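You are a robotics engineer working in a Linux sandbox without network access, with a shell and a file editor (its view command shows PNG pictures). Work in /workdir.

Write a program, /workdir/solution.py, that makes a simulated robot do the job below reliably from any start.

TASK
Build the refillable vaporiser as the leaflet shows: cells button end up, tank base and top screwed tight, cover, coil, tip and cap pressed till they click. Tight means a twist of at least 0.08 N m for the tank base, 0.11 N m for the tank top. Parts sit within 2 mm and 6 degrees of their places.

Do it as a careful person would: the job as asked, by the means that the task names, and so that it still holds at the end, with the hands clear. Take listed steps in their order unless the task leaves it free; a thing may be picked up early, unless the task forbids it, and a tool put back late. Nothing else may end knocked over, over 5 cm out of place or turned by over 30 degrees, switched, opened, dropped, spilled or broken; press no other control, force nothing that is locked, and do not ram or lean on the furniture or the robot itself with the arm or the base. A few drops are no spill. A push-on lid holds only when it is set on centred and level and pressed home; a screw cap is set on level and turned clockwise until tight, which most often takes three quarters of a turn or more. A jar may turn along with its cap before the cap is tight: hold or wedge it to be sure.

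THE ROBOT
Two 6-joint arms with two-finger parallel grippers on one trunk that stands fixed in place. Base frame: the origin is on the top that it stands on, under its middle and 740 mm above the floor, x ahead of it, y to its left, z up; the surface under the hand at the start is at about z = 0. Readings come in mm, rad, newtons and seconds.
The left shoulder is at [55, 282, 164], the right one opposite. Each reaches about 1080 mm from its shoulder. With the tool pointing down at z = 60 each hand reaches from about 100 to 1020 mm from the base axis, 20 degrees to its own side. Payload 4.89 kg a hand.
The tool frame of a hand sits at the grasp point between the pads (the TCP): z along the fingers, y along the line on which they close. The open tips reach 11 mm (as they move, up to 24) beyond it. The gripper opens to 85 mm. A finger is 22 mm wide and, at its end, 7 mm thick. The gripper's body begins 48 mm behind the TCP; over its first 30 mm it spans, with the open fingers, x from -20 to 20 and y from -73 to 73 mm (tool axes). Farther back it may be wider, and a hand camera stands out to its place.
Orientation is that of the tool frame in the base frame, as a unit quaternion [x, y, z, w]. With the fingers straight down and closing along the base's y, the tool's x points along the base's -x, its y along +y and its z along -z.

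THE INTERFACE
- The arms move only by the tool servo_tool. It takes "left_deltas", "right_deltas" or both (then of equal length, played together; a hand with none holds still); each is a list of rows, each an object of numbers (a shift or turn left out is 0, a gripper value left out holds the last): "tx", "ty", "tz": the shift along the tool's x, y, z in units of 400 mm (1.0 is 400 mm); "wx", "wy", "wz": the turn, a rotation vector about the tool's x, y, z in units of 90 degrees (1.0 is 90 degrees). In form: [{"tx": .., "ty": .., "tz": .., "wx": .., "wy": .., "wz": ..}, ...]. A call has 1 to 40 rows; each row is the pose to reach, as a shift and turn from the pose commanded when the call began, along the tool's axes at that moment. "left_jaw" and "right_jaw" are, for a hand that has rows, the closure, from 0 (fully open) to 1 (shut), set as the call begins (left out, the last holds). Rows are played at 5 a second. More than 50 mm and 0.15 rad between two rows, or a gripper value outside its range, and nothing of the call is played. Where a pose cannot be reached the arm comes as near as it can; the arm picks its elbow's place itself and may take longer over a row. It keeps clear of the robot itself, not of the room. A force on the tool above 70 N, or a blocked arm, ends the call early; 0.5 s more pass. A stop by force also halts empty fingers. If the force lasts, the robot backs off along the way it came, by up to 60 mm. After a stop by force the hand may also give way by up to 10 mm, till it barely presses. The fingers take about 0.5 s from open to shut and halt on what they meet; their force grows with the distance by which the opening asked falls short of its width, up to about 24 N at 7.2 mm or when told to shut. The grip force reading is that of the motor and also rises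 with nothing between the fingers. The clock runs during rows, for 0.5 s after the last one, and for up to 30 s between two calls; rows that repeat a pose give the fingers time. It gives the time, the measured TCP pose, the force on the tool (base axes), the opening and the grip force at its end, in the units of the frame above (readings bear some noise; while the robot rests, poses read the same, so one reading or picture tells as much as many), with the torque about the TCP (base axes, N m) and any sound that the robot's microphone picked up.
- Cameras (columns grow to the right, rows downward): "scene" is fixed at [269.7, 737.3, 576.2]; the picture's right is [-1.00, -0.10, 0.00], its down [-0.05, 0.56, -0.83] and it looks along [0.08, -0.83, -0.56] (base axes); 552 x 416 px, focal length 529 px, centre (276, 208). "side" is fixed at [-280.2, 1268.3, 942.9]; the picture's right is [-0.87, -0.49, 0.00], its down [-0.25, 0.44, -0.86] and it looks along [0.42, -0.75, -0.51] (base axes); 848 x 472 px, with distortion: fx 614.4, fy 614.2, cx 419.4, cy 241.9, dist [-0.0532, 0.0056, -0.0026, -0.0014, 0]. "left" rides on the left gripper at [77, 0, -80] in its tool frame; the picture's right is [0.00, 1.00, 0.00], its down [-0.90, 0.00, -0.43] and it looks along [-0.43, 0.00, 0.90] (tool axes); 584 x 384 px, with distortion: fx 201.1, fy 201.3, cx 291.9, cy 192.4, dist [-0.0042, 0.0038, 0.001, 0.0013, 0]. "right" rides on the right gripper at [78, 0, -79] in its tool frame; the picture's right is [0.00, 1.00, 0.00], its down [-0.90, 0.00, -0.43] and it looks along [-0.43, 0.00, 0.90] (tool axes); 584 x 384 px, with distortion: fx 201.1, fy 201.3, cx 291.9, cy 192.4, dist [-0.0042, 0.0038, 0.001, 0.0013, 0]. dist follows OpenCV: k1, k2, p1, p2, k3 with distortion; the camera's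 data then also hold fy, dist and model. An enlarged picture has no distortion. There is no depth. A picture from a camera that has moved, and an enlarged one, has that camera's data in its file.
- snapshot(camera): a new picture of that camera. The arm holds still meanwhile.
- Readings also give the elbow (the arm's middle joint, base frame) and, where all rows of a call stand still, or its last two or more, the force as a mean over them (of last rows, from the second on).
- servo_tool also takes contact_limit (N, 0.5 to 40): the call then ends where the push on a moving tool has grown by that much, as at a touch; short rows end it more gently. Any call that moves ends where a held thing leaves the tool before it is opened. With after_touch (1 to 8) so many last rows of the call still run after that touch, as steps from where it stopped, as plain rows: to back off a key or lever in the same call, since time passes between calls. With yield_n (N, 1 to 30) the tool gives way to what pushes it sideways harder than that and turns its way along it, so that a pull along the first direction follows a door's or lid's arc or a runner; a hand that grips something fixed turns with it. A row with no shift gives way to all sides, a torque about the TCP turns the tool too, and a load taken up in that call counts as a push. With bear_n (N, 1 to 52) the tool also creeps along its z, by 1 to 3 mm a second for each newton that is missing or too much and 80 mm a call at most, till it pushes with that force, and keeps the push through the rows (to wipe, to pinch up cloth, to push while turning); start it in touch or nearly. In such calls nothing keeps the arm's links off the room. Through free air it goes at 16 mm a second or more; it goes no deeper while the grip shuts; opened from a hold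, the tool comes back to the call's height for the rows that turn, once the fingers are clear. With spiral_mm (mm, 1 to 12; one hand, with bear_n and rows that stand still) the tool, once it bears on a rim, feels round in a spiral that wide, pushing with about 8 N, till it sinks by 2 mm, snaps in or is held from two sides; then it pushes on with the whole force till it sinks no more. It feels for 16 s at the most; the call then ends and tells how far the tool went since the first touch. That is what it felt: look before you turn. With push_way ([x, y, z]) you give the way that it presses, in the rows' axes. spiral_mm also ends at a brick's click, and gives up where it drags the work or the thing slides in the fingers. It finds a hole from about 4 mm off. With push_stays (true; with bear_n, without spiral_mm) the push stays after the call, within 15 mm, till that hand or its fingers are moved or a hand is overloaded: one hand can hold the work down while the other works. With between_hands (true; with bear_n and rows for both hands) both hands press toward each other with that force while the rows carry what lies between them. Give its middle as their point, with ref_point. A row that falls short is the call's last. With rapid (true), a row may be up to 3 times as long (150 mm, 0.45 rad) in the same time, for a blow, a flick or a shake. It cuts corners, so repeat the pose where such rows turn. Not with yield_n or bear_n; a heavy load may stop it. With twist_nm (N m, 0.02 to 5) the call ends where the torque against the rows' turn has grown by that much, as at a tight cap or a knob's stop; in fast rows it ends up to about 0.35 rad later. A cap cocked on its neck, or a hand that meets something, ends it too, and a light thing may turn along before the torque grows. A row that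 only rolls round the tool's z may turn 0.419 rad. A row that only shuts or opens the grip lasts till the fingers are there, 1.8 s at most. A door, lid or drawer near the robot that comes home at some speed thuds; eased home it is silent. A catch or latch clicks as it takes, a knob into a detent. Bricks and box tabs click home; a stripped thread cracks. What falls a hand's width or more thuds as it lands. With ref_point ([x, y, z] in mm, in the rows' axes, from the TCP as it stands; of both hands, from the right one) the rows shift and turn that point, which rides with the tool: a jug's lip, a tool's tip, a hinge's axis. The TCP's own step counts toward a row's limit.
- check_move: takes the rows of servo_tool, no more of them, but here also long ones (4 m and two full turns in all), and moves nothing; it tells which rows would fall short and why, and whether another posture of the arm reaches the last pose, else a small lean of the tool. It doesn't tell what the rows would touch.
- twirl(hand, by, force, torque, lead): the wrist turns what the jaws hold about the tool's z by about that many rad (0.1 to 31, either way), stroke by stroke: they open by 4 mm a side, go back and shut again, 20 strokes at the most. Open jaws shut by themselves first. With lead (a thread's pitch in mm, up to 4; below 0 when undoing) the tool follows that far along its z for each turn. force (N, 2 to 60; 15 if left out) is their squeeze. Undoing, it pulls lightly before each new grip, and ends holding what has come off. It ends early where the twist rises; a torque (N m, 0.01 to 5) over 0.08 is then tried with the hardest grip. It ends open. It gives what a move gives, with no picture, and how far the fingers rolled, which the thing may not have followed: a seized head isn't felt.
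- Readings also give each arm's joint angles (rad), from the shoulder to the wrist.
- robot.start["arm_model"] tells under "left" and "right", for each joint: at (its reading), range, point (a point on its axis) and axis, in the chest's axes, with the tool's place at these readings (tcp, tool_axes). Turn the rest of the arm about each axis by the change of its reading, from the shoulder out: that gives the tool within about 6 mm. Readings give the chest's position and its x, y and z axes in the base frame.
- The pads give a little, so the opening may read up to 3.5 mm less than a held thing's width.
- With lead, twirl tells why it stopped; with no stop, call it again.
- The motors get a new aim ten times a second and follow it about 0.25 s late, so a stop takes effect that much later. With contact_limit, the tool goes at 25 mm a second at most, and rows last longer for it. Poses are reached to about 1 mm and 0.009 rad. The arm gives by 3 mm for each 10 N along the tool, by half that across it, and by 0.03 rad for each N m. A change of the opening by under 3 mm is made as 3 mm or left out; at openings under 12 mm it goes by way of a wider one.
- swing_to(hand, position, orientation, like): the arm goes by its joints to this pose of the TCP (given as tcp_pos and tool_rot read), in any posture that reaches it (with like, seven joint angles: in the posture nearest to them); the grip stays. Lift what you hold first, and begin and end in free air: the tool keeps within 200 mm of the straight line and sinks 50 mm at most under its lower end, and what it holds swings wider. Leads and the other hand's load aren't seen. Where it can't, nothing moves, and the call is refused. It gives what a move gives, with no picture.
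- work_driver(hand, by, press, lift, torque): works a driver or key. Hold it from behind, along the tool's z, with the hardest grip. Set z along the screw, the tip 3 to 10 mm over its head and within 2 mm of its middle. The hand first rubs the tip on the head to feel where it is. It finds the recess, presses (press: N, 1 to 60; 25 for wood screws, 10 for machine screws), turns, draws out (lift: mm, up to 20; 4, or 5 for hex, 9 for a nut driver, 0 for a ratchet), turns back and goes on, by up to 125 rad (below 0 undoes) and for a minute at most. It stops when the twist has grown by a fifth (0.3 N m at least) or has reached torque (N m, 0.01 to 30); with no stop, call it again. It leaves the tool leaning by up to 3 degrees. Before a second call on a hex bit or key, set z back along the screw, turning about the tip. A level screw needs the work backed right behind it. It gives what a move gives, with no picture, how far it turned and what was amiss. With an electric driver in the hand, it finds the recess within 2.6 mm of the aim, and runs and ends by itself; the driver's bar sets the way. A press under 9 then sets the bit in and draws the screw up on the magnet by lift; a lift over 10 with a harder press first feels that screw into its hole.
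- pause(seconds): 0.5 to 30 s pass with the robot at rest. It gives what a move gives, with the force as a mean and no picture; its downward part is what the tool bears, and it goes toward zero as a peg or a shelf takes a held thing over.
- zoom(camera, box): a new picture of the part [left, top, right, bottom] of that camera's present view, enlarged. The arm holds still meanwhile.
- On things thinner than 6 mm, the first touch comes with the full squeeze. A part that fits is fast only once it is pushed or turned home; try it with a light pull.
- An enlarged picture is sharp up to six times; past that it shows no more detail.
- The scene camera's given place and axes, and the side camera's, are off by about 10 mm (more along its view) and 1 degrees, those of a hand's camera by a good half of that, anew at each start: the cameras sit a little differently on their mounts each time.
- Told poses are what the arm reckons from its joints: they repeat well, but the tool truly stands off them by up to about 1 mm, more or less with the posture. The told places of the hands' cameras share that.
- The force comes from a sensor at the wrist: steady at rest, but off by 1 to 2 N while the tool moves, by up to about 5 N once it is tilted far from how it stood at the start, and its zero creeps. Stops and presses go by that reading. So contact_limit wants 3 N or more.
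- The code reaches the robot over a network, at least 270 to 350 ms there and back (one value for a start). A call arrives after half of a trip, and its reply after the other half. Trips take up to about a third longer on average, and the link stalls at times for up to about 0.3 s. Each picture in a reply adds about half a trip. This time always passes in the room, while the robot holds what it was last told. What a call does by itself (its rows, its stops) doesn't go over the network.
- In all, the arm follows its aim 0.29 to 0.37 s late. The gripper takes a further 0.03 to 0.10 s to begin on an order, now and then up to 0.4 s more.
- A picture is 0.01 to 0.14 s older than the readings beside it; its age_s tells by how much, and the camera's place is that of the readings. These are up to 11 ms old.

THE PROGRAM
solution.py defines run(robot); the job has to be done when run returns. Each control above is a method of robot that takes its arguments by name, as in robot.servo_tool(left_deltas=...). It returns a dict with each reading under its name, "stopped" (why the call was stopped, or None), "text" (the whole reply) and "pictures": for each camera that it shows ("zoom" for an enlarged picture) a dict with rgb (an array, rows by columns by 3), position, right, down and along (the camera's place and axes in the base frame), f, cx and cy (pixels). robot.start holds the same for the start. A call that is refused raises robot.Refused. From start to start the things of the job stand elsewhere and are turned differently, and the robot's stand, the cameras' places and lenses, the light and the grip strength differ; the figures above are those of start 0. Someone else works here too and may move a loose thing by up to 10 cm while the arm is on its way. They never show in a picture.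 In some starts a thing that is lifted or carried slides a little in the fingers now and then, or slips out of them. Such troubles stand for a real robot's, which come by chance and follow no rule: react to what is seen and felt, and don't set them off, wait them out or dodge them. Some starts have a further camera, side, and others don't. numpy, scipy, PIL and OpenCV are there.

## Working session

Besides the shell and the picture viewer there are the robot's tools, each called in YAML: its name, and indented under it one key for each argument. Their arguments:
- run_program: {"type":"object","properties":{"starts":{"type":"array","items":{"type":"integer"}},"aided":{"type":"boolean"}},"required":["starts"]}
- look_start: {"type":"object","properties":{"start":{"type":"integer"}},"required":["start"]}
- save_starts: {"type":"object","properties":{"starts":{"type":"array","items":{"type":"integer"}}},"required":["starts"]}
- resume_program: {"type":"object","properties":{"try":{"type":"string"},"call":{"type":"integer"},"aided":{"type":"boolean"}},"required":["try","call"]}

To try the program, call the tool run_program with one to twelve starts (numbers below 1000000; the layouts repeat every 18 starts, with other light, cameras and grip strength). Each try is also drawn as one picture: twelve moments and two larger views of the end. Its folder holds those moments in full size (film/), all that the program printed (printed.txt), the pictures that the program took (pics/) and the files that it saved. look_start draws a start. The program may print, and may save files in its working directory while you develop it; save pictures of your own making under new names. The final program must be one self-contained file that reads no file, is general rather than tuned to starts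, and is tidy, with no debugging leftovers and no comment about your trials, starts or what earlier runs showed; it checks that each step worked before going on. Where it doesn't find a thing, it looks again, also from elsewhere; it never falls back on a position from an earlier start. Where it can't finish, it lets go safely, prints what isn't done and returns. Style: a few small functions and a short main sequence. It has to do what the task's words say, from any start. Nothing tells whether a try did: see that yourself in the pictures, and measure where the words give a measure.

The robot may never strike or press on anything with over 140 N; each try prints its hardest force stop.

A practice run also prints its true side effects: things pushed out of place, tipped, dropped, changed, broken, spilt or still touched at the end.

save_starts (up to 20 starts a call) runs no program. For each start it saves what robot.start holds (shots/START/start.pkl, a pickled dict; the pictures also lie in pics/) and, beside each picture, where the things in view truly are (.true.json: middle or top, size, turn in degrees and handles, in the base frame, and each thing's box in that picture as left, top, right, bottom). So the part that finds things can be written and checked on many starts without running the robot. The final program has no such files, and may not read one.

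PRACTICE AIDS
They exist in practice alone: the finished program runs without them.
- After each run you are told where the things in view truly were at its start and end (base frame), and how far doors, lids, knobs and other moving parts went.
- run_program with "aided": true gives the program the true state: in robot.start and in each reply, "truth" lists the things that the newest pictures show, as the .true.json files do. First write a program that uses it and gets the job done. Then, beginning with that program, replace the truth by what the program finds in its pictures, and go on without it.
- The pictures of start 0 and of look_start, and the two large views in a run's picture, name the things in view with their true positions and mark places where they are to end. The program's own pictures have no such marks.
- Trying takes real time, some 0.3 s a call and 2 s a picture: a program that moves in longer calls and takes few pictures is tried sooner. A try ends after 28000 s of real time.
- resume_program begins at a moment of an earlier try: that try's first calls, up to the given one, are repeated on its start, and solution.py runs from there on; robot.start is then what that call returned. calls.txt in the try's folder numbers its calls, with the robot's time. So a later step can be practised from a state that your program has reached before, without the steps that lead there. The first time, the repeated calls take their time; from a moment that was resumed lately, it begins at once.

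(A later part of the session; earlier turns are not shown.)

View /workdir/pics/a.png

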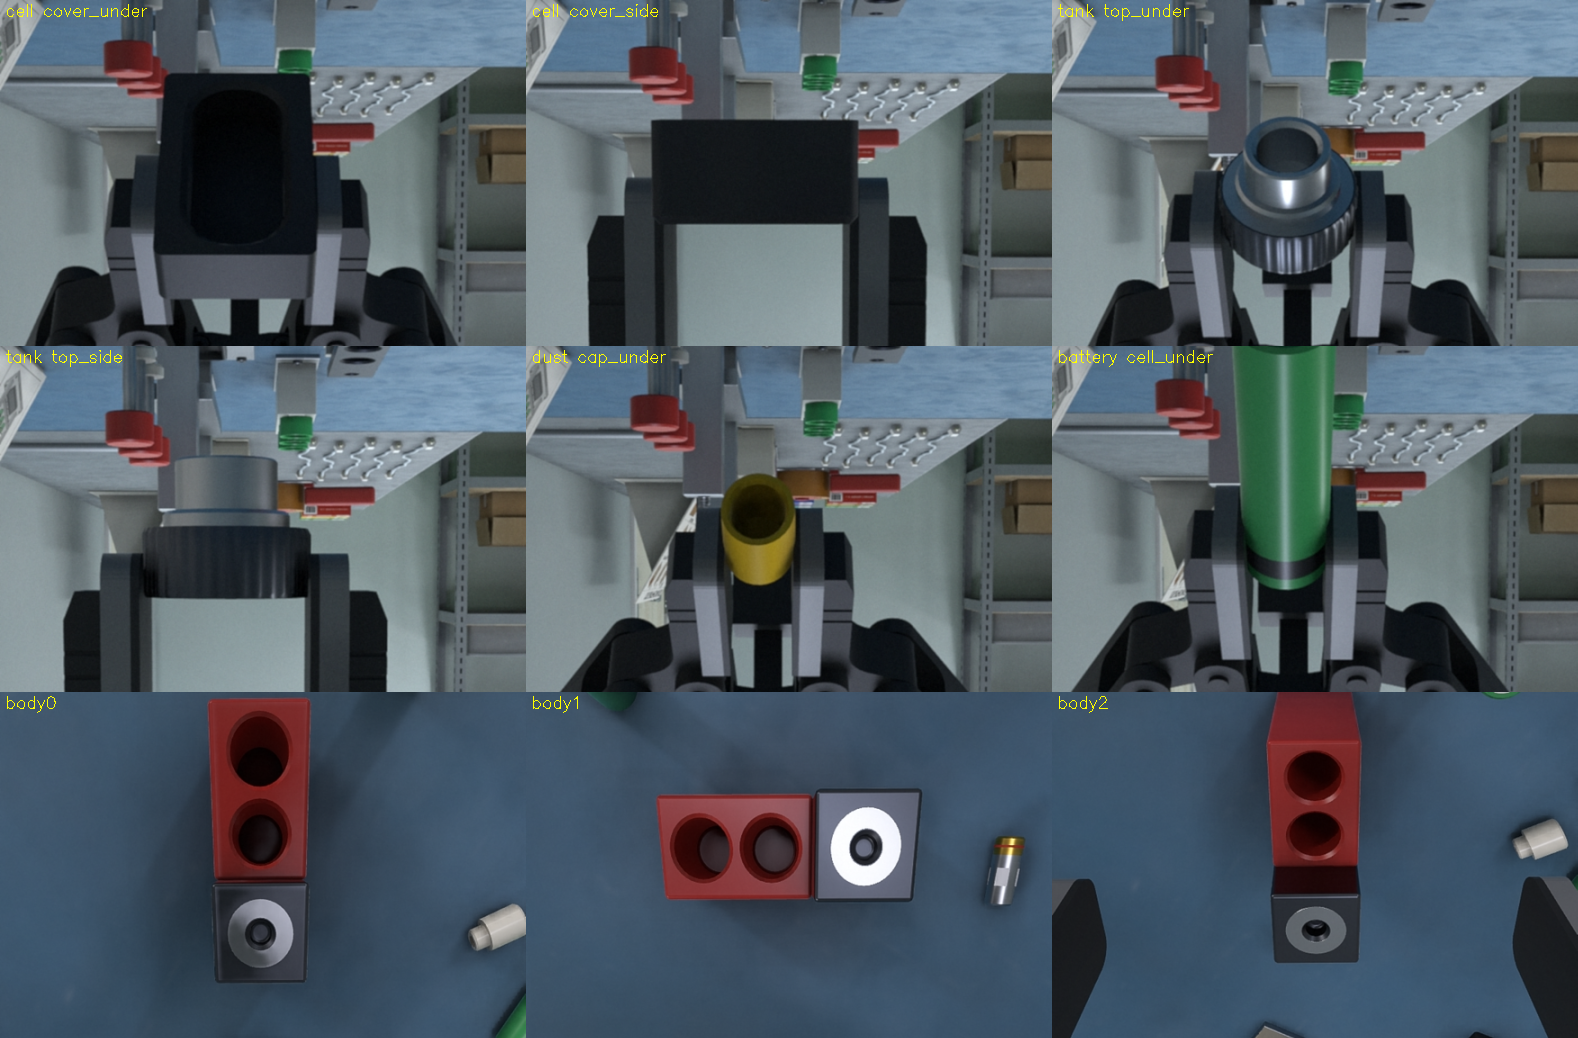

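```bash
cd /workdir; ls; ls src dev runs; wc -l src/*.py dev/*.py
```

```text
dev
layouts.py
pics
runs
shots
solution.py
src
start0
dev:
M006.pkl
cal1.py
cal2.py
cal_005_start15_left_cam.pkl
cal_005_start15_left_tcp.pkl
cal_005_start15_right_cam.pkl
cal_005_start15_right_tcp.pkl
cal_005_start3_left_cam.pkl
cal_005_start3_left_tcp.pkl
cal_005_start3_right_cam.pkl
cal_005_start3_right_tcp.pkl
dbg.py
e1.py
e2.py
e3.py
explib.py
kin.py
ks.py
lib.py
m1.py
ortho.py
p1.py
sheet.py
tail_a.py
tail_b.py
vis0.py
x1.py
x2.py
x3.py

runs:
002_start0
003_start0
004_start0
005_start15
005_start3
006_start2
007_start2
008_start2
009_start2
010_start2
011_start2
012_start2
013_start2
014_start2
015_start2
016_start2
017_start2

src:
10_geometry.py
20_parts.py
30_arm.py
40_vision.py
50_motion.py
   80 src/10_geometry.py
  133 src/20_parts.py
   86 src/30_arm.py
  145 src/40_vision.py
  164 src/50_motion.py
   49 dev/cal1.py
   46 dev/cal2.py
   30 dev/dbg.py
   24 dev/e1.py
   27 dev/e2.py
   51 dev/e3.py
   68 dev/explib.py
   22 dev/kin.py
   11 dev/ks.py
   31 dev/lib.py
   19 dev/m1.py
   21 dev/ortho.py
   16 dev/p1.py
   14 dev/sheet.py
   84 dev/tail_a.py
   60 dev/tail_b.py
  125 dev/vis0.py
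   24 dev/x1.py
   12 dev/x2.py
   35 dev/x3.py
 1377 total
```

```bash
cd /workdir; cat src/10_geometry.py src/20_parts.py src/30_arm.py
```

```text
"""Builds the refillable vaporiser of the leaflet. Lengths are in mm, angles in rad."""
import itertools
from dataclasses import dataclass, field

import cv2
import numpy as np
from numpy.linalg import inv, norm
from scipy import ndimage
from scipy.optimize import least_squares
from scipy.spatial import cKDTree
from scipy.spatial.transform import Rotation

X, Y, Z = np.eye(3)
DEG = np.pi / 180


class Setback(Exception):
    """A step went wrong in a way that a new look and a new try may mend."""


# ------------------------------------------------------------------ geometry

def vec(*values):
    return np.array(values, float)


def unit(v):
    return v / (norm(v, axis=-1, keepdims=True) + 1e-12)


def turn(rotation_vector):
    return cv2.Rodrigues(np.asarray(rotation_vector, float))[0]


def rotation_vector(R):
    return Rotation.from_matrix(R).as_rotvec()


def angle_between(a, b):
    return np.arccos(np.clip(unit(a) @ unit(b), -1, 1))


def pose(place=(0, 0, 0), axes=np.eye(3)):
    T = np.eye(4)
    T[:3, :3], T[:3, 3] = axes, place
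    return T


def carry(T, points):
    return points @ T[:3, :3].T + T[:3, 3]


def shifted(T, shift):
    return pose(shift) @ T


def turned(T, rotation, pivot):
    return pose(pivot, turn(rotation)) @ pose(-pivot) @ T


def heading(yaw, pitch=0.0):
    """Axes of a tool that points down and leans by pitch, its camera trailing."""
    return turn(yaw * Z) @ turn(-pitch * Y) @ np.diag([-1.0, 1.0, -1.0])


def yaw_of(direction):
    return np.arctan2(direction[1], direction[0])


def circle(count):
    return np.arange(count) * 2 * np.pi / count


def between(a, b, step, turn_step=0.13):
    """Poses on the straight way from a to b, without a."""
    shift, rotation = b[:3, 3] - a[:3, 3], rotation_vector(b[:3, :3] @ a[:3, :3].T)
    count = int(max(norm(shift) / step, norm(rotation) / turn_step)) + 1
    return [pose(a[:3, 3] + k * shift, turn(k * rotation) @ a[:3, :3]) for k in np.arange(1, count + 1) / count]


# --------------------------------------------------------------------- parts

class Turned:
    """A solid of revolution. Outside and bore are lists of (radius, height), from below upward."""

    def __init__(self, outside, bore=((0, 0),), at=(0, 0, 0), opaque=True):
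        self.outside, self.bore, self.at, self.opaque = vec(*outside), vec(*bore), vec(*at), opaque

    def raised(self, shift):
        return Turned(self.outside, self.bore, self.at + shift, self.opaque)

    def contains(self, points):
        p = points - self.at
        r, z = np.hypot(p[..., 0], p[..., 1]), p[..., 2]
        outer = np.interp(z, self.outside[:, 1], self.outside[:, 0], left=0, right=0)
        return (r < outer) & (r >= np.interp(z, self.bore[:, 1], self.bore[:, 0]))

    def lines(self, eye):
        """Its circles, and its flanks as seen from the eye, as lists of points."""
        found = []
        for r, z in np.vstack([self.outside, self.bore]):
            a = np.linspace(0, 2 * np.pi, int(6 * r) + 1)
            found.append(np.c_[r * np.cos(a), r * np.sin(a), np.full(len(a), z)])
        eye = eye - self.at
        for (r0, z0), (r1, z1) in zip(self.outside, self.outside[1:]):
            if z1 - z0 > 1.5 and r0 == r1 and r0 < norm(eye[:2]):
                for a in yaw_of(eye) + np.arccos(r0 / norm(eye[:2])) * vec(1, -1):
                    found.append(np.linspace(*(vec(r0 * np.cos(a), r0 * np.sin(a), z) for z in (z0, z1)), int(z1 - z0) + 1))
        return [line + self.at for line in found]

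    def skin(self):
        heights = np.union1d(self.outside[:, 1], np.arange(self.outside[0, 1], self.outside[-1, 1], 3))
        rings = np.vstack([self.outside, np.c_[np.interp(heights, self.outside[:, 1], self.outside[:, 0]), heights]])
        return self.at + vec(*[(r * np.cos(a), r * np.sin(a), z) for r, z in rings for a in circle(24)])


class Block:
    """A box between two corners."""
    opaque = True

    def __init__(self, low, high):
        self.low, self.high = vec(*low), vec(*high)

    def raised(self, shift):
        return Block(self.low + shift, self.high + shift)

    def contains(self, points):
        return ((points > self.low) & (points < self.high)).all(-1)

    def lines(self, eye):
        corners = vec(*itertools.product(*zip(self.low, self.high)))
        return [np.linspace(a, b, int(norm(a - b) / 1.5) + 2)
                for a, b in itertools.combinations(corners, 2) if (a != b).sum() == 1]

    def skin(self):
        grid = vec(*itertools.product(*(np.linspace(a, b, int((b - a) / 3) + 2) for a, b in zip(self.low, self.high))))
        return grid[~self.contains(grid)]


def ring(inner, outer, height, chamfer):
    return Turned([(outer - chamfer, 0), (outer, chamfer), (outer, height - chamfer), (outer - chamfer, height)],
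                  [(inner + chamfer, 0), (inner, chamfer), (inner, height - chamfer), (inner + chamfer, height)])


def mark(radius, at):
    return Turned([(radius, 0)], at=at, opaque=False)


def outline(pieces, eye, screens=()):
    """The edge points of a shape that the eye can see, and their directions."""
    lines = [line for piece in pieces for line in piece.lines(eye) if len(line) > 1]
    points = np.vstack([(line[1:] + line[:-1]) / 2 for line in lines])
    ways = unit(np.vstack([np.diff(line, axis=0) for line in lines]))
    rays = points[:, None] + unit(eye - points)[:, None] * np.geomspace(0.5, 70, 28)[:, None]
    hidden = np.zeros(len(points), bool)
    for piece, into in [(piece, np.eye(4)) for piece in pieces] + list(screens):
        if piece.opaque:
            hidden |= piece.contains(carry(into, rays)).any(1)
    return points[~hidden], ways[~hidden]


@dataclass(eq=False)
class Part:
    """A part of the kit. Its frame lies at the middle of its foot, z up as it is built in."""
    name: str
    pieces: list
    colour: str
    seat: tuple = (0, 0, 0)      # where its foot ends, in the body's frame
    width: float = 0             # between the pads
    grip: float = 0              # height of the fingertips over its foot
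    squeeze: float = 9           # by how much the jaws are asked to undercut the width
    lying: float = 90 * DEG      # its tilt when it lies on its side
    place: np.ndarray = None     # its pose on the bench, once it is found
    mistaken: list = field(default_factory=list)

    def __post_init__(self):
        self.skin = np.vstack([piece.skin() for piece in self.pieces])
        self.height = self.skin[:, 2].max()
        self.middle = Z * self.height / 2
        self.round = not isinstance(self.pieces[0], Block)
        self.seat = vec(*self.seat)


BAYS, STACK = (-28.0, -4.5), 25.8


def make_kit():
    body = [Block((-42, -16, 0), (9, 16, 60)), Block((9.6, -16, 0), (42, 16, 76)),
            mark(11, (STACK, 0, 76)), mark(5.1, (STACK, 0, 76))] + [mark(10.5, (x, 0, 60)) for x in BAYS]
    cell = [Turned([(8.3, 0), (9, .7), (9, 53.5), (9, 59.5), (9, 63.2), (8.3, 64), (6.8, 64), (3.9, 64), (3.9, 65)])]
    cover = [Block((-25.4, -16, 0), (25.4, 16, 15.4))]
    base = [Turned([(3.5, 0), (3.5, 4.5), (15, 4.5), (15, 14), (14.5, 14.5), (12.5, 14.5), (12.5, 21.1), (11.4, 21.5),
                    (11.4, 29.6), (10.5, 30.5)], [(0, 19), (6.2, 19), (6.2, 29.4), (7.3, 30.5)])]
    coil = [Turned([(5.2, 0), (6, .8), (6, 3.3), (6, 4.3), (6, 7), (6, 26.2), (5.2, 27)], [(0, 20), (3, 20), (3, 27)])]
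    tube = [Turned([(14, 0), (14, 26)], [(12, 0), (12, 26)], opaque=False)]
    top = [Turned([(9, 0), (9, 8.5), (11.4, 8.5), (11.4, 12), (15, 12), (15, 24)],
                  [(7.2, 0), (6.2, 1), (6.2, 9), (0, 9), (0, 17), (5.2, 17), (5.2, 22.9), (6.3, 24)])]
    tip = [Turned([(4.3, 0), (5, .7), (5, 6), (7.5, 6), (7.5, 21), (6.5, 22)], [(2.8, 0), (2.8, 22)])]
    cap = [Turned([(10.5, 0), (10.5, 12.8), (9.3, 14)], [(7.8, 0), (7.8, 12), (0, 12)])]
    return [Part("body", body, "red", width=32, grip=48),
            Part("first cell", cell, "green", (BAYS[0], 0, 6.3), 18, 52),
            Part("second cell", cell, "green", (BAYS[1], 0, 6.3), 18, 52),
            Part("cover", cover, "dark", (-16.5, 0, 60), 32, 4),
            Part("tank base", base, "steel", (STACK, 0, 71.5), 25, 15.5, lying=103 * DEG),
            Part("air ring", [ring(13.1, 15.3, 7, .5)], "yellow", (STACK, 0, 86), 30.6, 1.2),
            Part("coil", coil, "yellow", (STACK, 0, 92), 12, 13),
            Part("seal ring", [ring(11.5, 14.3, 3.6, .6)], "orange", (STACK, 0, 93), 28.6, 0, squeeze=1.5),
            Part("tube", tube, "glass", (STACK, 0, 96.6), 28, 12),
            Part("tank top", top, "dark", (STACK, 0, 111), 30, 13),
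            Part("drip tip", tip, "white", (STACK, 0, 129), 15, 9),
            Part("dust cap", cap, "yellow", (STACK, 0, 139), 21, 3, squeeze=2.5)]


# ------------------------------------------------------- the arms' geometry

SHOULDER = vec(60, -420, 164)
JOINT_LOW = vec(-2.9, -1.55, 0.25, -1.05, 0.35, -2.98)
JOINT_HIGH = vec(2.9, 1.85, 2.78, 4.65, 2.75, 2.98)
MAST = np.array([(0, 0, 15, 58), (0, 0, 55, 45)] + [(x, 0, 88, 30) for x in range(-110, 51, 20)]
                + [(-0.25 * (z - 90), 0, z, 26) for z in range(110, 1000, 25)], float)


def arm_spheres(joints, side):
    """For rows of joint angles: spheres (x, y, z, radius) that fill the arm, and the tool's poses."""
    pan, lift, elbow, wrist, bend, roll = (angle[:, None] for angle in np.atleast_2d(joints).T)
    out, inward = np.cos(pan) * X + np.sin(pan) * Y, np.cos(pan) * Y - np.sin(pan) * X
    droop = lift + elbow - wrist
    link = np.cos(droop) * out - np.sin(droop) * Z
    along = np.sin(bend) * np.cross(inward, link) + np.cos(bend) * inward
    across = -np.cos(roll) * link - np.sin(roll) * np.cross(along, link)
    upper = 425 * (np.sin(lift) * out + np.cos(lift) * Z)
    fore = 392 * (np.sin(lift + elbow) * out + np.cos(lift + elbow) * Z)
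    knee = SHOULDER + 7 * inward + upper
    hub = knee + fore + 127 * inward + 100 * link
    spheres = ([(SHOULDER + k * inward, 66) for k in (0, 70, 140)] + [(SHOULDER - 125 * Z + 0 * out, 78)]
               + [(SHOULDER + 138 * inward + k * upper, 56) for k in np.arange(1, 8) / 8]
               + [(knee + k * inward, 61) for k in (5, 70, 135)] + [(knee + k * fore, 45) for k in np.arange(1, 9) / 9]
               + [(knee + fore + k * inward, 47) for k in (-15, 35, 85, 130)] + [(hub - k * link, 47) for k in (50, 120)]
               + [(hub + k * along, 46) for k in (-15, 35, 85)])
    mirror = vec(1, -side, 1)
    tool = np.tile(np.eye(4), (len(out), 1, 1))
    tool[:, :3, 0], tool[:, :3, 2], tool[:, :3, 3] = across * mirror, along * mirror, (hub + 242 * along) * mirror
    tool[:, :3, 1] = np.cross(tool[:, :3, 2], tool[:, :3, 0])
    return np.stack([np.c_[at * mirror, np.full(len(out), r)] for at, r in spheres], 1), tool


def joints_for(tool, side, limited=True):
    """The joint angles (elbow up) for a pose of the tool, or None."""
    mirror = vec(1, -side, 1)
    across, along = tool[:3, 0] * mirror, tool[:3, 2] * mirror
    hub = tool[:3, 3] * mirror - 242 * along - SHOULDER
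    reach = np.sqrt(max(hub[0] ** 2 + hub[1] ** 2 - 134 ** 2, 0))
    pan = yaw_of(hub) - np.arctan2(134, reach)
    out, inward = vec(np.cos(pan), np.sin(pan), 0), vec(-np.sin(pan), np.cos(pan), 0)
    droop = np.arctan2(-along @ out, -along[2])
    link = np.cos(droop) * out - np.sin(droop) * Z
    far, high = reach - 100 * np.cos(droop), hub[2] + 100 * np.sin(droop)
    elbow = np.arccos(np.clip((far ** 2 + high ** 2 - 425 ** 2 - 392 ** 2) / (2 * 425 * 392), -1, 1))
    lift = np.arctan2(far, high) - np.arctan2(392 * np.sin(elbow), 425 + 392 * np.cos(elbow))
    roll = np.arctan2(-across @ np.cross(along, link), -across @ link)
    joints = vec(pan, lift, elbow, lift + elbow - droop, angle_between(along, inward), roll)
    return joints if not limited or (reach > 60 and (joints > JOINT_LOW).all() and (joints < JOINT_HIGH).all()) else None


def fingertip(opening):
    """How far the fingertips reach beyond the grasp point."""
    return np.sqrt(57.5 ** 2 - (opening / 2 - 5.7) ** 2) - 33


def pad_spheres(opening):
    return vec(*[(x, side * (opening / 2 + 3.4), fingertip(opening) - back, 3.8)
                 for x in (-7.5, -2.5, 2.5, 7.5) for side in (-1, 1) for back in (3.5, 9, 15, 24, 33)])


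def hand_spheres(opening):
    """Camera, palm and finger links, in the tool's frame."""
    y, z = opening / 2, fingertip(opening)
    half = ([(0, 25, -68, 24), (0, 54, -84, 22)] + [(x, y + 10, z - back, 6) for x in (-3, 3) for back in (19, 27, 35)]
            + [(0, y + 16 + k * (40 - y), z - 48 - k * (z + 16), 16) for k in (0, .33, .67, 1)]
            + [(x, y + 8, z - 52, 13) for x in (-8, 8)])
    return vec((83, 0, -92, 33), (50, 0, -125, 18), (0, 0, -120, 44), (0, 0, -88, 40),
               *half, *[(x, -y, z, r) for x, y, z, r in half])


def finger_blocks(opening):
    y, z = opening / 2, fingertip(opening)
    return [Block((-11.5, low, -60), (11.5, low + 12, z + .5)) for low in (y - .3, -y - 11.7)]


def spheres_at(tools, spheres):
    places = np.einsum("nij,kj->nki", tools[:, :3, :3], spheres[:, :3]) + tools[:, None, :3, 3]
    return np.dstack([places, np.broadcast_to(spheres[:, 3], places.shape[:2])])


def gap_between(a, b):
    """The least gap between two sets of spheres, for each row."""
    return (norm(a[..., :, None, :3] - b[..., None, :, :3], axis=-1) - a[..., :, None, 3] - b[..., None, :, 3]).min((-1, -2))
```

```bash
cd /workdir; cat src/40_vision.py src/50_motion.py
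```

```text
# ------------------------------------------------------------ fitting shapes

LENS_LEAN = 25.5 * DEG
NOMINAL_MOUNT = pose((77, 0, -80), turn(-LENS_LEAN * Y) @ turn(np.pi / 2 * Z))


def nudged(T, change, pivot=np.zeros(3)):
    """T after a shift and a turn (three numbers each, in the outer axes) about one of its own points."""
    return shifted(turned(T, change[3:6], carry(T, pivot)), change[:3])


class View:
    """A picture from a hand's camera, with the tool's pose and the fingers' opening at that time."""

    def __init__(self, picture, hand):
        self.rgb, self.focal = np.asarray(picture["rgb"]), picture["f"]
        self.centre = vec(picture["cx"], picture["cy"]) - 0.5
        self.hand, self.tool, self.opening = hand, hand.tool, hand.opening
        self.size = vec(*self.rgb.shape[1::-1])
        self.blurs = {}

    @property
    def camera(self):
        return self.tool @ self.hand.mount

    def pixels(self, in_camera):
        return self.centre + self.focal * in_camera[..., :2] / np.maximum(in_camera[..., 2:], 1)

    def project(self, points):
        return self.pixels(carry(inv(self.camera), points))

    def shows(self, pixels):
        return ((pixels > 2) & (pixels < self.size - 3)).all(-1)

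    def colours(self, pixels, blur):
        if blur not in self.blurs:
            self.blurs[blur] = cv2.GaussianBlur(np.sqrt(self.rgb + np.float32(8)) * 20, (0, 0), blur)
        return sample(self.blurs[blur], pixels)

    def trace(self, pieces, in_camera):
        """The visible edge points of a shape, their pixels and their normals in the picture."""
        screens = [(block, self.hand.mount @ in_camera) for block in finger_blocks(self.opening)]
        points, ways = outline(pieces, inv(in_camera)[:3, 3], screens)
        pixels = self.pixels(carry(in_camera, points))
        normals = unit(self.pixels(carry(in_camera, points + 0.1 * ways)) - pixels)[:, ::-1] * (1, -1)
        return points, pixels, normals

    def nearest_edges(self, pixels, normals, reach):
        """How far along each normal the nearest clear edge lies, and how clear it is (0 to 1)."""
        steps = np.arange(-reach - 1, reach + 1.1, 0.5)
        rays = pixels[:, None] + normals[:, None] * steps[:, None]
        profile = sum(self.colours(rays + k * normals[:, None, ::-1] * (1, -1), 1.0) for k in (-1.5, 0, 1.5)) / 3
        slope = norm(profile[:, 2:] - profile[:, :-2], axis=2)
        before, at, after, steps = slope[:, :-2], slope[:, 1:-1], slope[:, 2:], steps[2:-2]
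        clear = ((at >= before) & (at > after)) * at ** 2 / (at ** 2 + 9)
        best = np.arange(len(at)), np.argmax(clear * at ** 0.25 * np.exp(-(steps / reach) ** 2), 1)
        finer = 0.25 * (after - before)[best] / np.maximum((2 * at - before - after)[best], 1e-6)
        return steps[best[1]] + np.clip(finer, -.25, .25), clear[best] * self.shows(pixels)

    def support(self, pieces, T, shifts, grain):
        """How well the picture's edges follow a shape, for each of many shifts of it."""
        points, _, normals = self.trace(pieces, inv(self.camera) @ T)
        if len(points) < 10:
            return np.zeros(len(shifts))
        points, normals = (a[::len(a) // 120 + 1] for a in (points, normals))
        pixels = self.project(carry(T, points) + shifts[:, None])
        blur = max(1.0, round(0.5 * grain * self.focal / norm(T[:3, 3] - self.camera[:3, 3])))
        across, along = (norm(self.colours(pixels + way * blur, blur) - self.colours(pixels - way * blur, blur), axis=-1)
                         for way in (normals, normals[:, ::-1] * (1, -1)))
        return (np.maximum(across - along, 0) / (across + 6) * self.shows(pixels)).mean(1)


def sample(image, pixels):
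    flat = np.resize(pixels.astype(np.float32).reshape(-1, 2), (pixels.size // 2048 + 1, 1024, 2))
    values = cv2.remap(image, flat, None, cv2.INTER_LINEAR, borderMode=cv2.BORDER_REPLICATE)
    return values.reshape(-1, *image.shape[2:])[:pixels.size // 2].reshape(*pixels.shape[:-1], *image.shape[2:])


def refine(views, pieces, in_camera, leeway, start=None, reaches=(6, 4, 2.5, 2)):
    """Fits the numbers x, expected at 0 within leeway, so that the shape at in_camera(x, view) lies on the
    pictures' edges. Returns them and the share of the shape's edges that the pictures bear out."""
    x = np.zeros(len(leeway)) if start is None else start / leeway
    for reach in reaches:
        matches, borne = [], []
        for view in views:
            points, pixels, normals = view.trace(pieces, in_camera(x * leeway, view))
            if len(points) > 10:
                offsets, clear = view.nearest_edges(pixels, normals, reach)
                matches.append((view, points, pixels + normals * offsets[:, None], normals, clear))
                borne.append(clear * (abs(offsets) < 1.3))
        if not matches:
            return x * leeway, 0.0

        def misfit(x):
            rows = [x]
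            for view, points, edges, normals, clear in matches:
                miss = ((view.pixels(carry(in_camera(x * leeway, view), points)) - edges) * normals).sum(1)
                rows.append(clear * miss / np.sqrt((1 + abs(miss)) * len(miss) / 150))
            return np.concatenate(rows)
        x = least_squares(misfit, x, max_nfev=8).x
    return x * leeway, np.concatenate(borne).mean()


def search(views, pieces, guesses, reach, axes=(X, Y)):
    """The best of the guessed poses, each shifted within reach along two axes, and its support."""
    grain = max(reach / 10, 0.3)
    steps = np.arange(-reach, reach + grain / 2, grain)
    shifts = vec(*[a * axes[0] + b * axes[1] for a in steps for b in steps])
    scores = vec(*[np.mean([view.support(pieces, T, shifts, grain) for view in views], 0) for T in guesses])
    guess, shift = np.unravel_index(scores.argmax(), scores.shape)
    return shifted(guesses[guess], shifts[shift]), scores.max()


def fit(views, pieces, guess, leeway, pivot=np.zeros(3), frame=np.eye(4)):
    """The shape's pose near the guess, and how well it is borne out. The leeway is along the frame's axes."""
    def placed(x):
        return frame @ nudged(inv(frame) @ guess, x, pivot)
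    x, borne = refine(views, pieces, lambda x, view: inv(view.camera) @ placed(x), vec(*leeway))
    return placed(x), borne


def calibrate(hand, views, pieces, guess):
    """Finds how the hand's camera sits on its mount, from views of one standing thing. True if they agree."""
    leeway = vec(5, 5, 5, .012, .012, .012, 15, 15, 1, 1e-6, 1e-6, .1)

    def in_camera(x, view):
        return inv(view.tool @ nudged(NOMINAL_MOUNT, x[:6])) @ nudged(guess, x[6:])
    corners = np.vstack([piece.skin() for piece in pieces])[::40]
    seen = []
    for view in views:
        T = search([view], pieces, [guess], 22)[0]
        T = search([view], pieces, [T], 4)[0]
        seen.append(view.project(carry(fit([view], pieces, T, (9, 9, 9, .01, .01, .05))[0], corners)))

    def misfit(x):
        return np.concatenate([x] + [(view.pixels(carry(in_camera(x * leeway, view), corners)) - pixels).ravel()
                                     for view, pixels in zip(views, seen)])
    x = least_squares(misfit, np.zeros(12), loss="soft_l1").x * leeway
    x, _ = refine(views, pieces, in_camera, leeway, x)
    hand.mount = nudged(NOMINAL_MOUNT, x[:6])
    place = nudged(guess, x[6:])
    apart = [norm(fit([view], pieces, place, (2, 2, 1e-6, 1e-6, 1e-6, 1e-6))[0][:2, 3] - place[:2, 3]) for view in views]
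    return place, apart


# -------------------------------------------------------------------- motion

GIVE = 0.3      # mm by which the arm gives along the tool for each newton


class Bench:
    """What the arms have to keep clear of."""

    def __init__(self):
        self.right_wall, self.back_wall = -530.0, 630.0
        self.rows = np.arange(-800.0, 1000.0, 4.0)
        self.board_edge = np.full(len(self.rows), 380.0)     # for each row, where a leaning leaflet begins
        self.clutter = np.zeros((0, 3))
        self.parts = []
        self.tree = None

    def rebuild(self, without=()):
        clouds = [carry(part.place, part.skin) for part in self.parts if part.place is not None and part not in without]
        self.tree = cKDTree(np.vstack([self.clutter, vec(0, 0, 0)] + clouds))

    def gap(self, spheres):
        """For each row of spheres, the least gap to the room and to the things on the bench, up to 40 mm."""
        x, y, z, r = np.moveaxis(spheres, -1, 0)
        gap = np.minimum(y - self.right_wall, self.back_wall - x)
        edge = ndimage.minimum_filter1d(self.board_edge, 3)
        for aside in (0, -15, 15, -40, 40, -70, 70):
            ahead = np.interp(y + aside, self.rows, edge) - x
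            board = np.maximum(0.89 * ahead + 0.45 * z, z - 270)
            gap = np.minimum(gap, np.hypot(np.maximum(board, 0), aside) + np.minimum(board, 0) * (aside == 0))
        low = z - r < 220
        gap[low] = np.minimum(gap[low], self.tree.query(spheres[low][:, :3], distance_upper_bound=120)[0])
        return np.minimum((gap - r).min(-1), 40)


class Hand:
    """An arm with its gripper and camera."""

    def __init__(self, robot, name, bench):
        self.robot, self.name, self.bench, self.side = robot, name, bench, 1 if name == "left" else -1
        self.mount, self.other = NOMINAL_MOUNT, None
        self.held = self.hold = None        # the part in the fingers, and its pose in the tool's frame
        self.read(robot.start)
        self.aim = self.tool                # the pose last commanded, from which rows count

    def read(self, reply):
        self.tool = pose(reply[self.name + "_tcp_pos"], Rotation.from_quat(reply[self.name + "_tool_rot"]).as_matrix())
        self.force, self.torque = (vec(*reply[self.name + key]) for key in ("_contact_force", "_torque"))
        self.opening, self.grip_force = reply[self.name + "_gripper_width"], reply[self.name + "_gripper_force"]
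        self.joints = joints_for(self.tool, self.side, limited=False)

    def rows(self, poses):
        steps = [inv(self.aim) @ T for T in poses]
        return [dict(zip(("tx", "ty", "tz", "wx", "wy", "wz"),
                         np.r_[S[:3, 3] / 400, rotation_vector(S[:3, :3]) / (np.pi / 2)].tolist())) for S in steps]

    def servo(self, poses, opening=None, **options):
        """Plays the poses, one a row. Returns the last reply."""
        if opening is not None:
            options[self.name + "_jaw"] = float(np.clip(1 - opening / 85, 0, 1))
        for first in range(0, len(poses), 40):
            batch = poses[first:first + 40]
            reply = self.robot.servo_tool(**{self.name + "_deltas": self.rows(batch)}, **options)
            self.read(reply)
            if reply["stopped"]:
                self.aim = self.tool
                break
            if "bear_n" in options:
                self.aim = self.tool @ pose((1 + GIVE * options["bear_n"]) * Z)
                break
            off = norm(self.tool[:3, 3] - batch[-1][:3, 3])
            self.aim = between(batch[-1], self.tool, off / 3.5 + 1e-9)[0] if off < 2.5 else self.tool
        return reply

    def line(self, goal, step=30, **options):
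        return self.servo(between(self.aim, goal, step) + [goal], **options)

    def jaws(self, opening):
        return self.servo([self.aim] * 2, opening)

    def pause(self, seconds=0.5):
        self.read(self.robot.pause(seconds=seconds))

    def picture(self, points=None, box=None):
        """An enlarged picture that holds the points, or the given part of the camera's view."""
        if box is None:
            seen = carry(inv(self.tool @ self.mount), points)
            pixels = vec(292, 192) + 201 * seen[:, :2] / np.maximum(seen[:, 2:], 1)
            size = vec(584, 384) * np.clip((np.ptp(pixels, axis=0) / (584, 384)).max(), 1 / 6, 1)
            corner = np.clip((pixels.min(0) + pixels.max(0) - size) / 2, 0, vec(584, 384) - size)
            box = np.r_[corner, corner + size]
        return View(self.robot.zoom(camera=self.name, box=[float(edge) for edge in box])["pictures"]["zoom"], self)

    def spheres(self, joints=None):
        arm, tools = arm_spheres(self.joints if joints is None else joints, self.side)
        hand = np.vstack([hand_spheres(self.opening), pad_spheres(self.opening)[::5]])
        return np.hstack([arm, spheres_at(tools, hand)])[0]

    def gaps(self, joints, opening, load=None, touching=False, other=None):
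        """For rows of joint angles, the least gap to anything. Pads and load may be touching the bench top."""
        arm, tools = arm_spheres(joints, self.side)
        hand, tips = spheres_at(tools, hand_spheres(opening)), pad_spheres(opening)
        if load is not None:
            tips = np.vstack([tips, np.c_[load, np.full(len(load), 2.0)]])
        tips = spheres_at(tools, tips)
        moving = np.hstack([arm[:, 4:] + (0, 0, 0, 4), hand])
        everything = np.hstack([moving, tips])
        lowest = moving if touching else everything
        fixed = np.vstack([MAST, self.other.spheres()[[0, 3]] if other is None else other]) + (0, 0, 0, 6)
        return np.min([self.bench.gap(everything), (lowest[..., 2] - lowest[..., 3]).min(1) + 5,
                       gap_between(np.hstack([arm[:, 1:3], moving, tips[:, ::7]]), fixed),
                       gap_between(np.hstack([arm[:, 22:], hand]), arm[:, :10]) - 5,
                       gap_between(hand[:, :1], arm[:, 14:25])], 0)

    def load(self):
        return None if self.held is None else carry(self.hold, self.held.skin[::len(self.held.skin) // 40 + 1])

    def route(self, goal, opening):
        """Joint angles that lead to the goal through free air, or None."""
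        other, load = self.other.spheres(), self.load()
        margin = min(14, *(self.gaps(vec(self.joints, goal), opening, load, other=other) - 1.5))

        def leg(a, b):
            return np.linspace(a, b, int(abs(b - a).max() / 0.025) + 2)[1:]

        def free(*stops):
            way = np.vstack([leg(a, b) for a, b in zip(stops, stops[1:])])
            return all(self.gaps(way[k::4], opening, load, other=other).min() > margin for k in (3, 1, 0, 2) if len(way) > k)

        def lifted(joints, height):
            tool = arm_spheres(joints, self.side)[1][0]
            higher = joints_for(shifted(tool, max(height - tool[2, 3], 0) * Z), self.side)
            return joints if higher is None else higher
        ways = [[]] + [[lifted(self.joints, z), lifted(goal, z)] for z in (90, 130, 170, 220, 280, 350)]
        chance = np.random.default_rng(0)
        detours = ([lifted(self.joints, z), np.clip((self.joints + goal) / 2 + chance.normal(0, .4, 6), JOINT_LOW, JOINT_HIGH),
                    lifted(goal, z)] for z in chance.uniform(100, 350, 300))
        for way in itertools.chain(ways, detours):
            stops = [self.joints, *way, goal]
            if free(*stops):
                return np.vstack([leg(a, b) for a, b in zip(stops, stops[1:])])
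        return None

    def travel(self, goal, opening=None):
        """Goes through free air to a pose, setting the jaws on the way."""
        self.bench.rebuild()
        joints = joints_for(goal, self.side)
        way = None if joints is None else self.route(joints, max(self.opening, opening or 0))
        if way is None:
            raise Setback(f"the {self.name} arm finds no free way")
        dense, poses = arm_spheres(way, self.side)[1], [self.aim]
        for k, (T, after) in enumerate(zip(dense, dense[1:])):
            step = inv(poses[-1]) @ after
            longest = 25 if k < 4 or k > len(dense) - 6 else 45
            if norm(step[:3, 3]) > longest or norm(rotation_vector(step[:3, :3])) > 0.135:
                poses += between(poses[-1], T, 48, 0.145)
        reply = self.servo(poses[1:] + between(poses[-1], goal, 48, 0.145) + [goal], opening)
        if reply["stopped"] or norm(self.tool[:3, 3] - goal[:3, 3]) > 6:
            raise Setback(f"the {self.name} arm fell short: {reply['stopped']}")

    def viewpoint(self, point, axes, distance, slant=0.0):
        """The tool's pose for a look at a point, along a line that slants from the tool's z toward the fingers."""
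        return pose(point - axes @ (self.mount[:3, 3] + distance * turn(-slant * Y) @ Z), axes)
```

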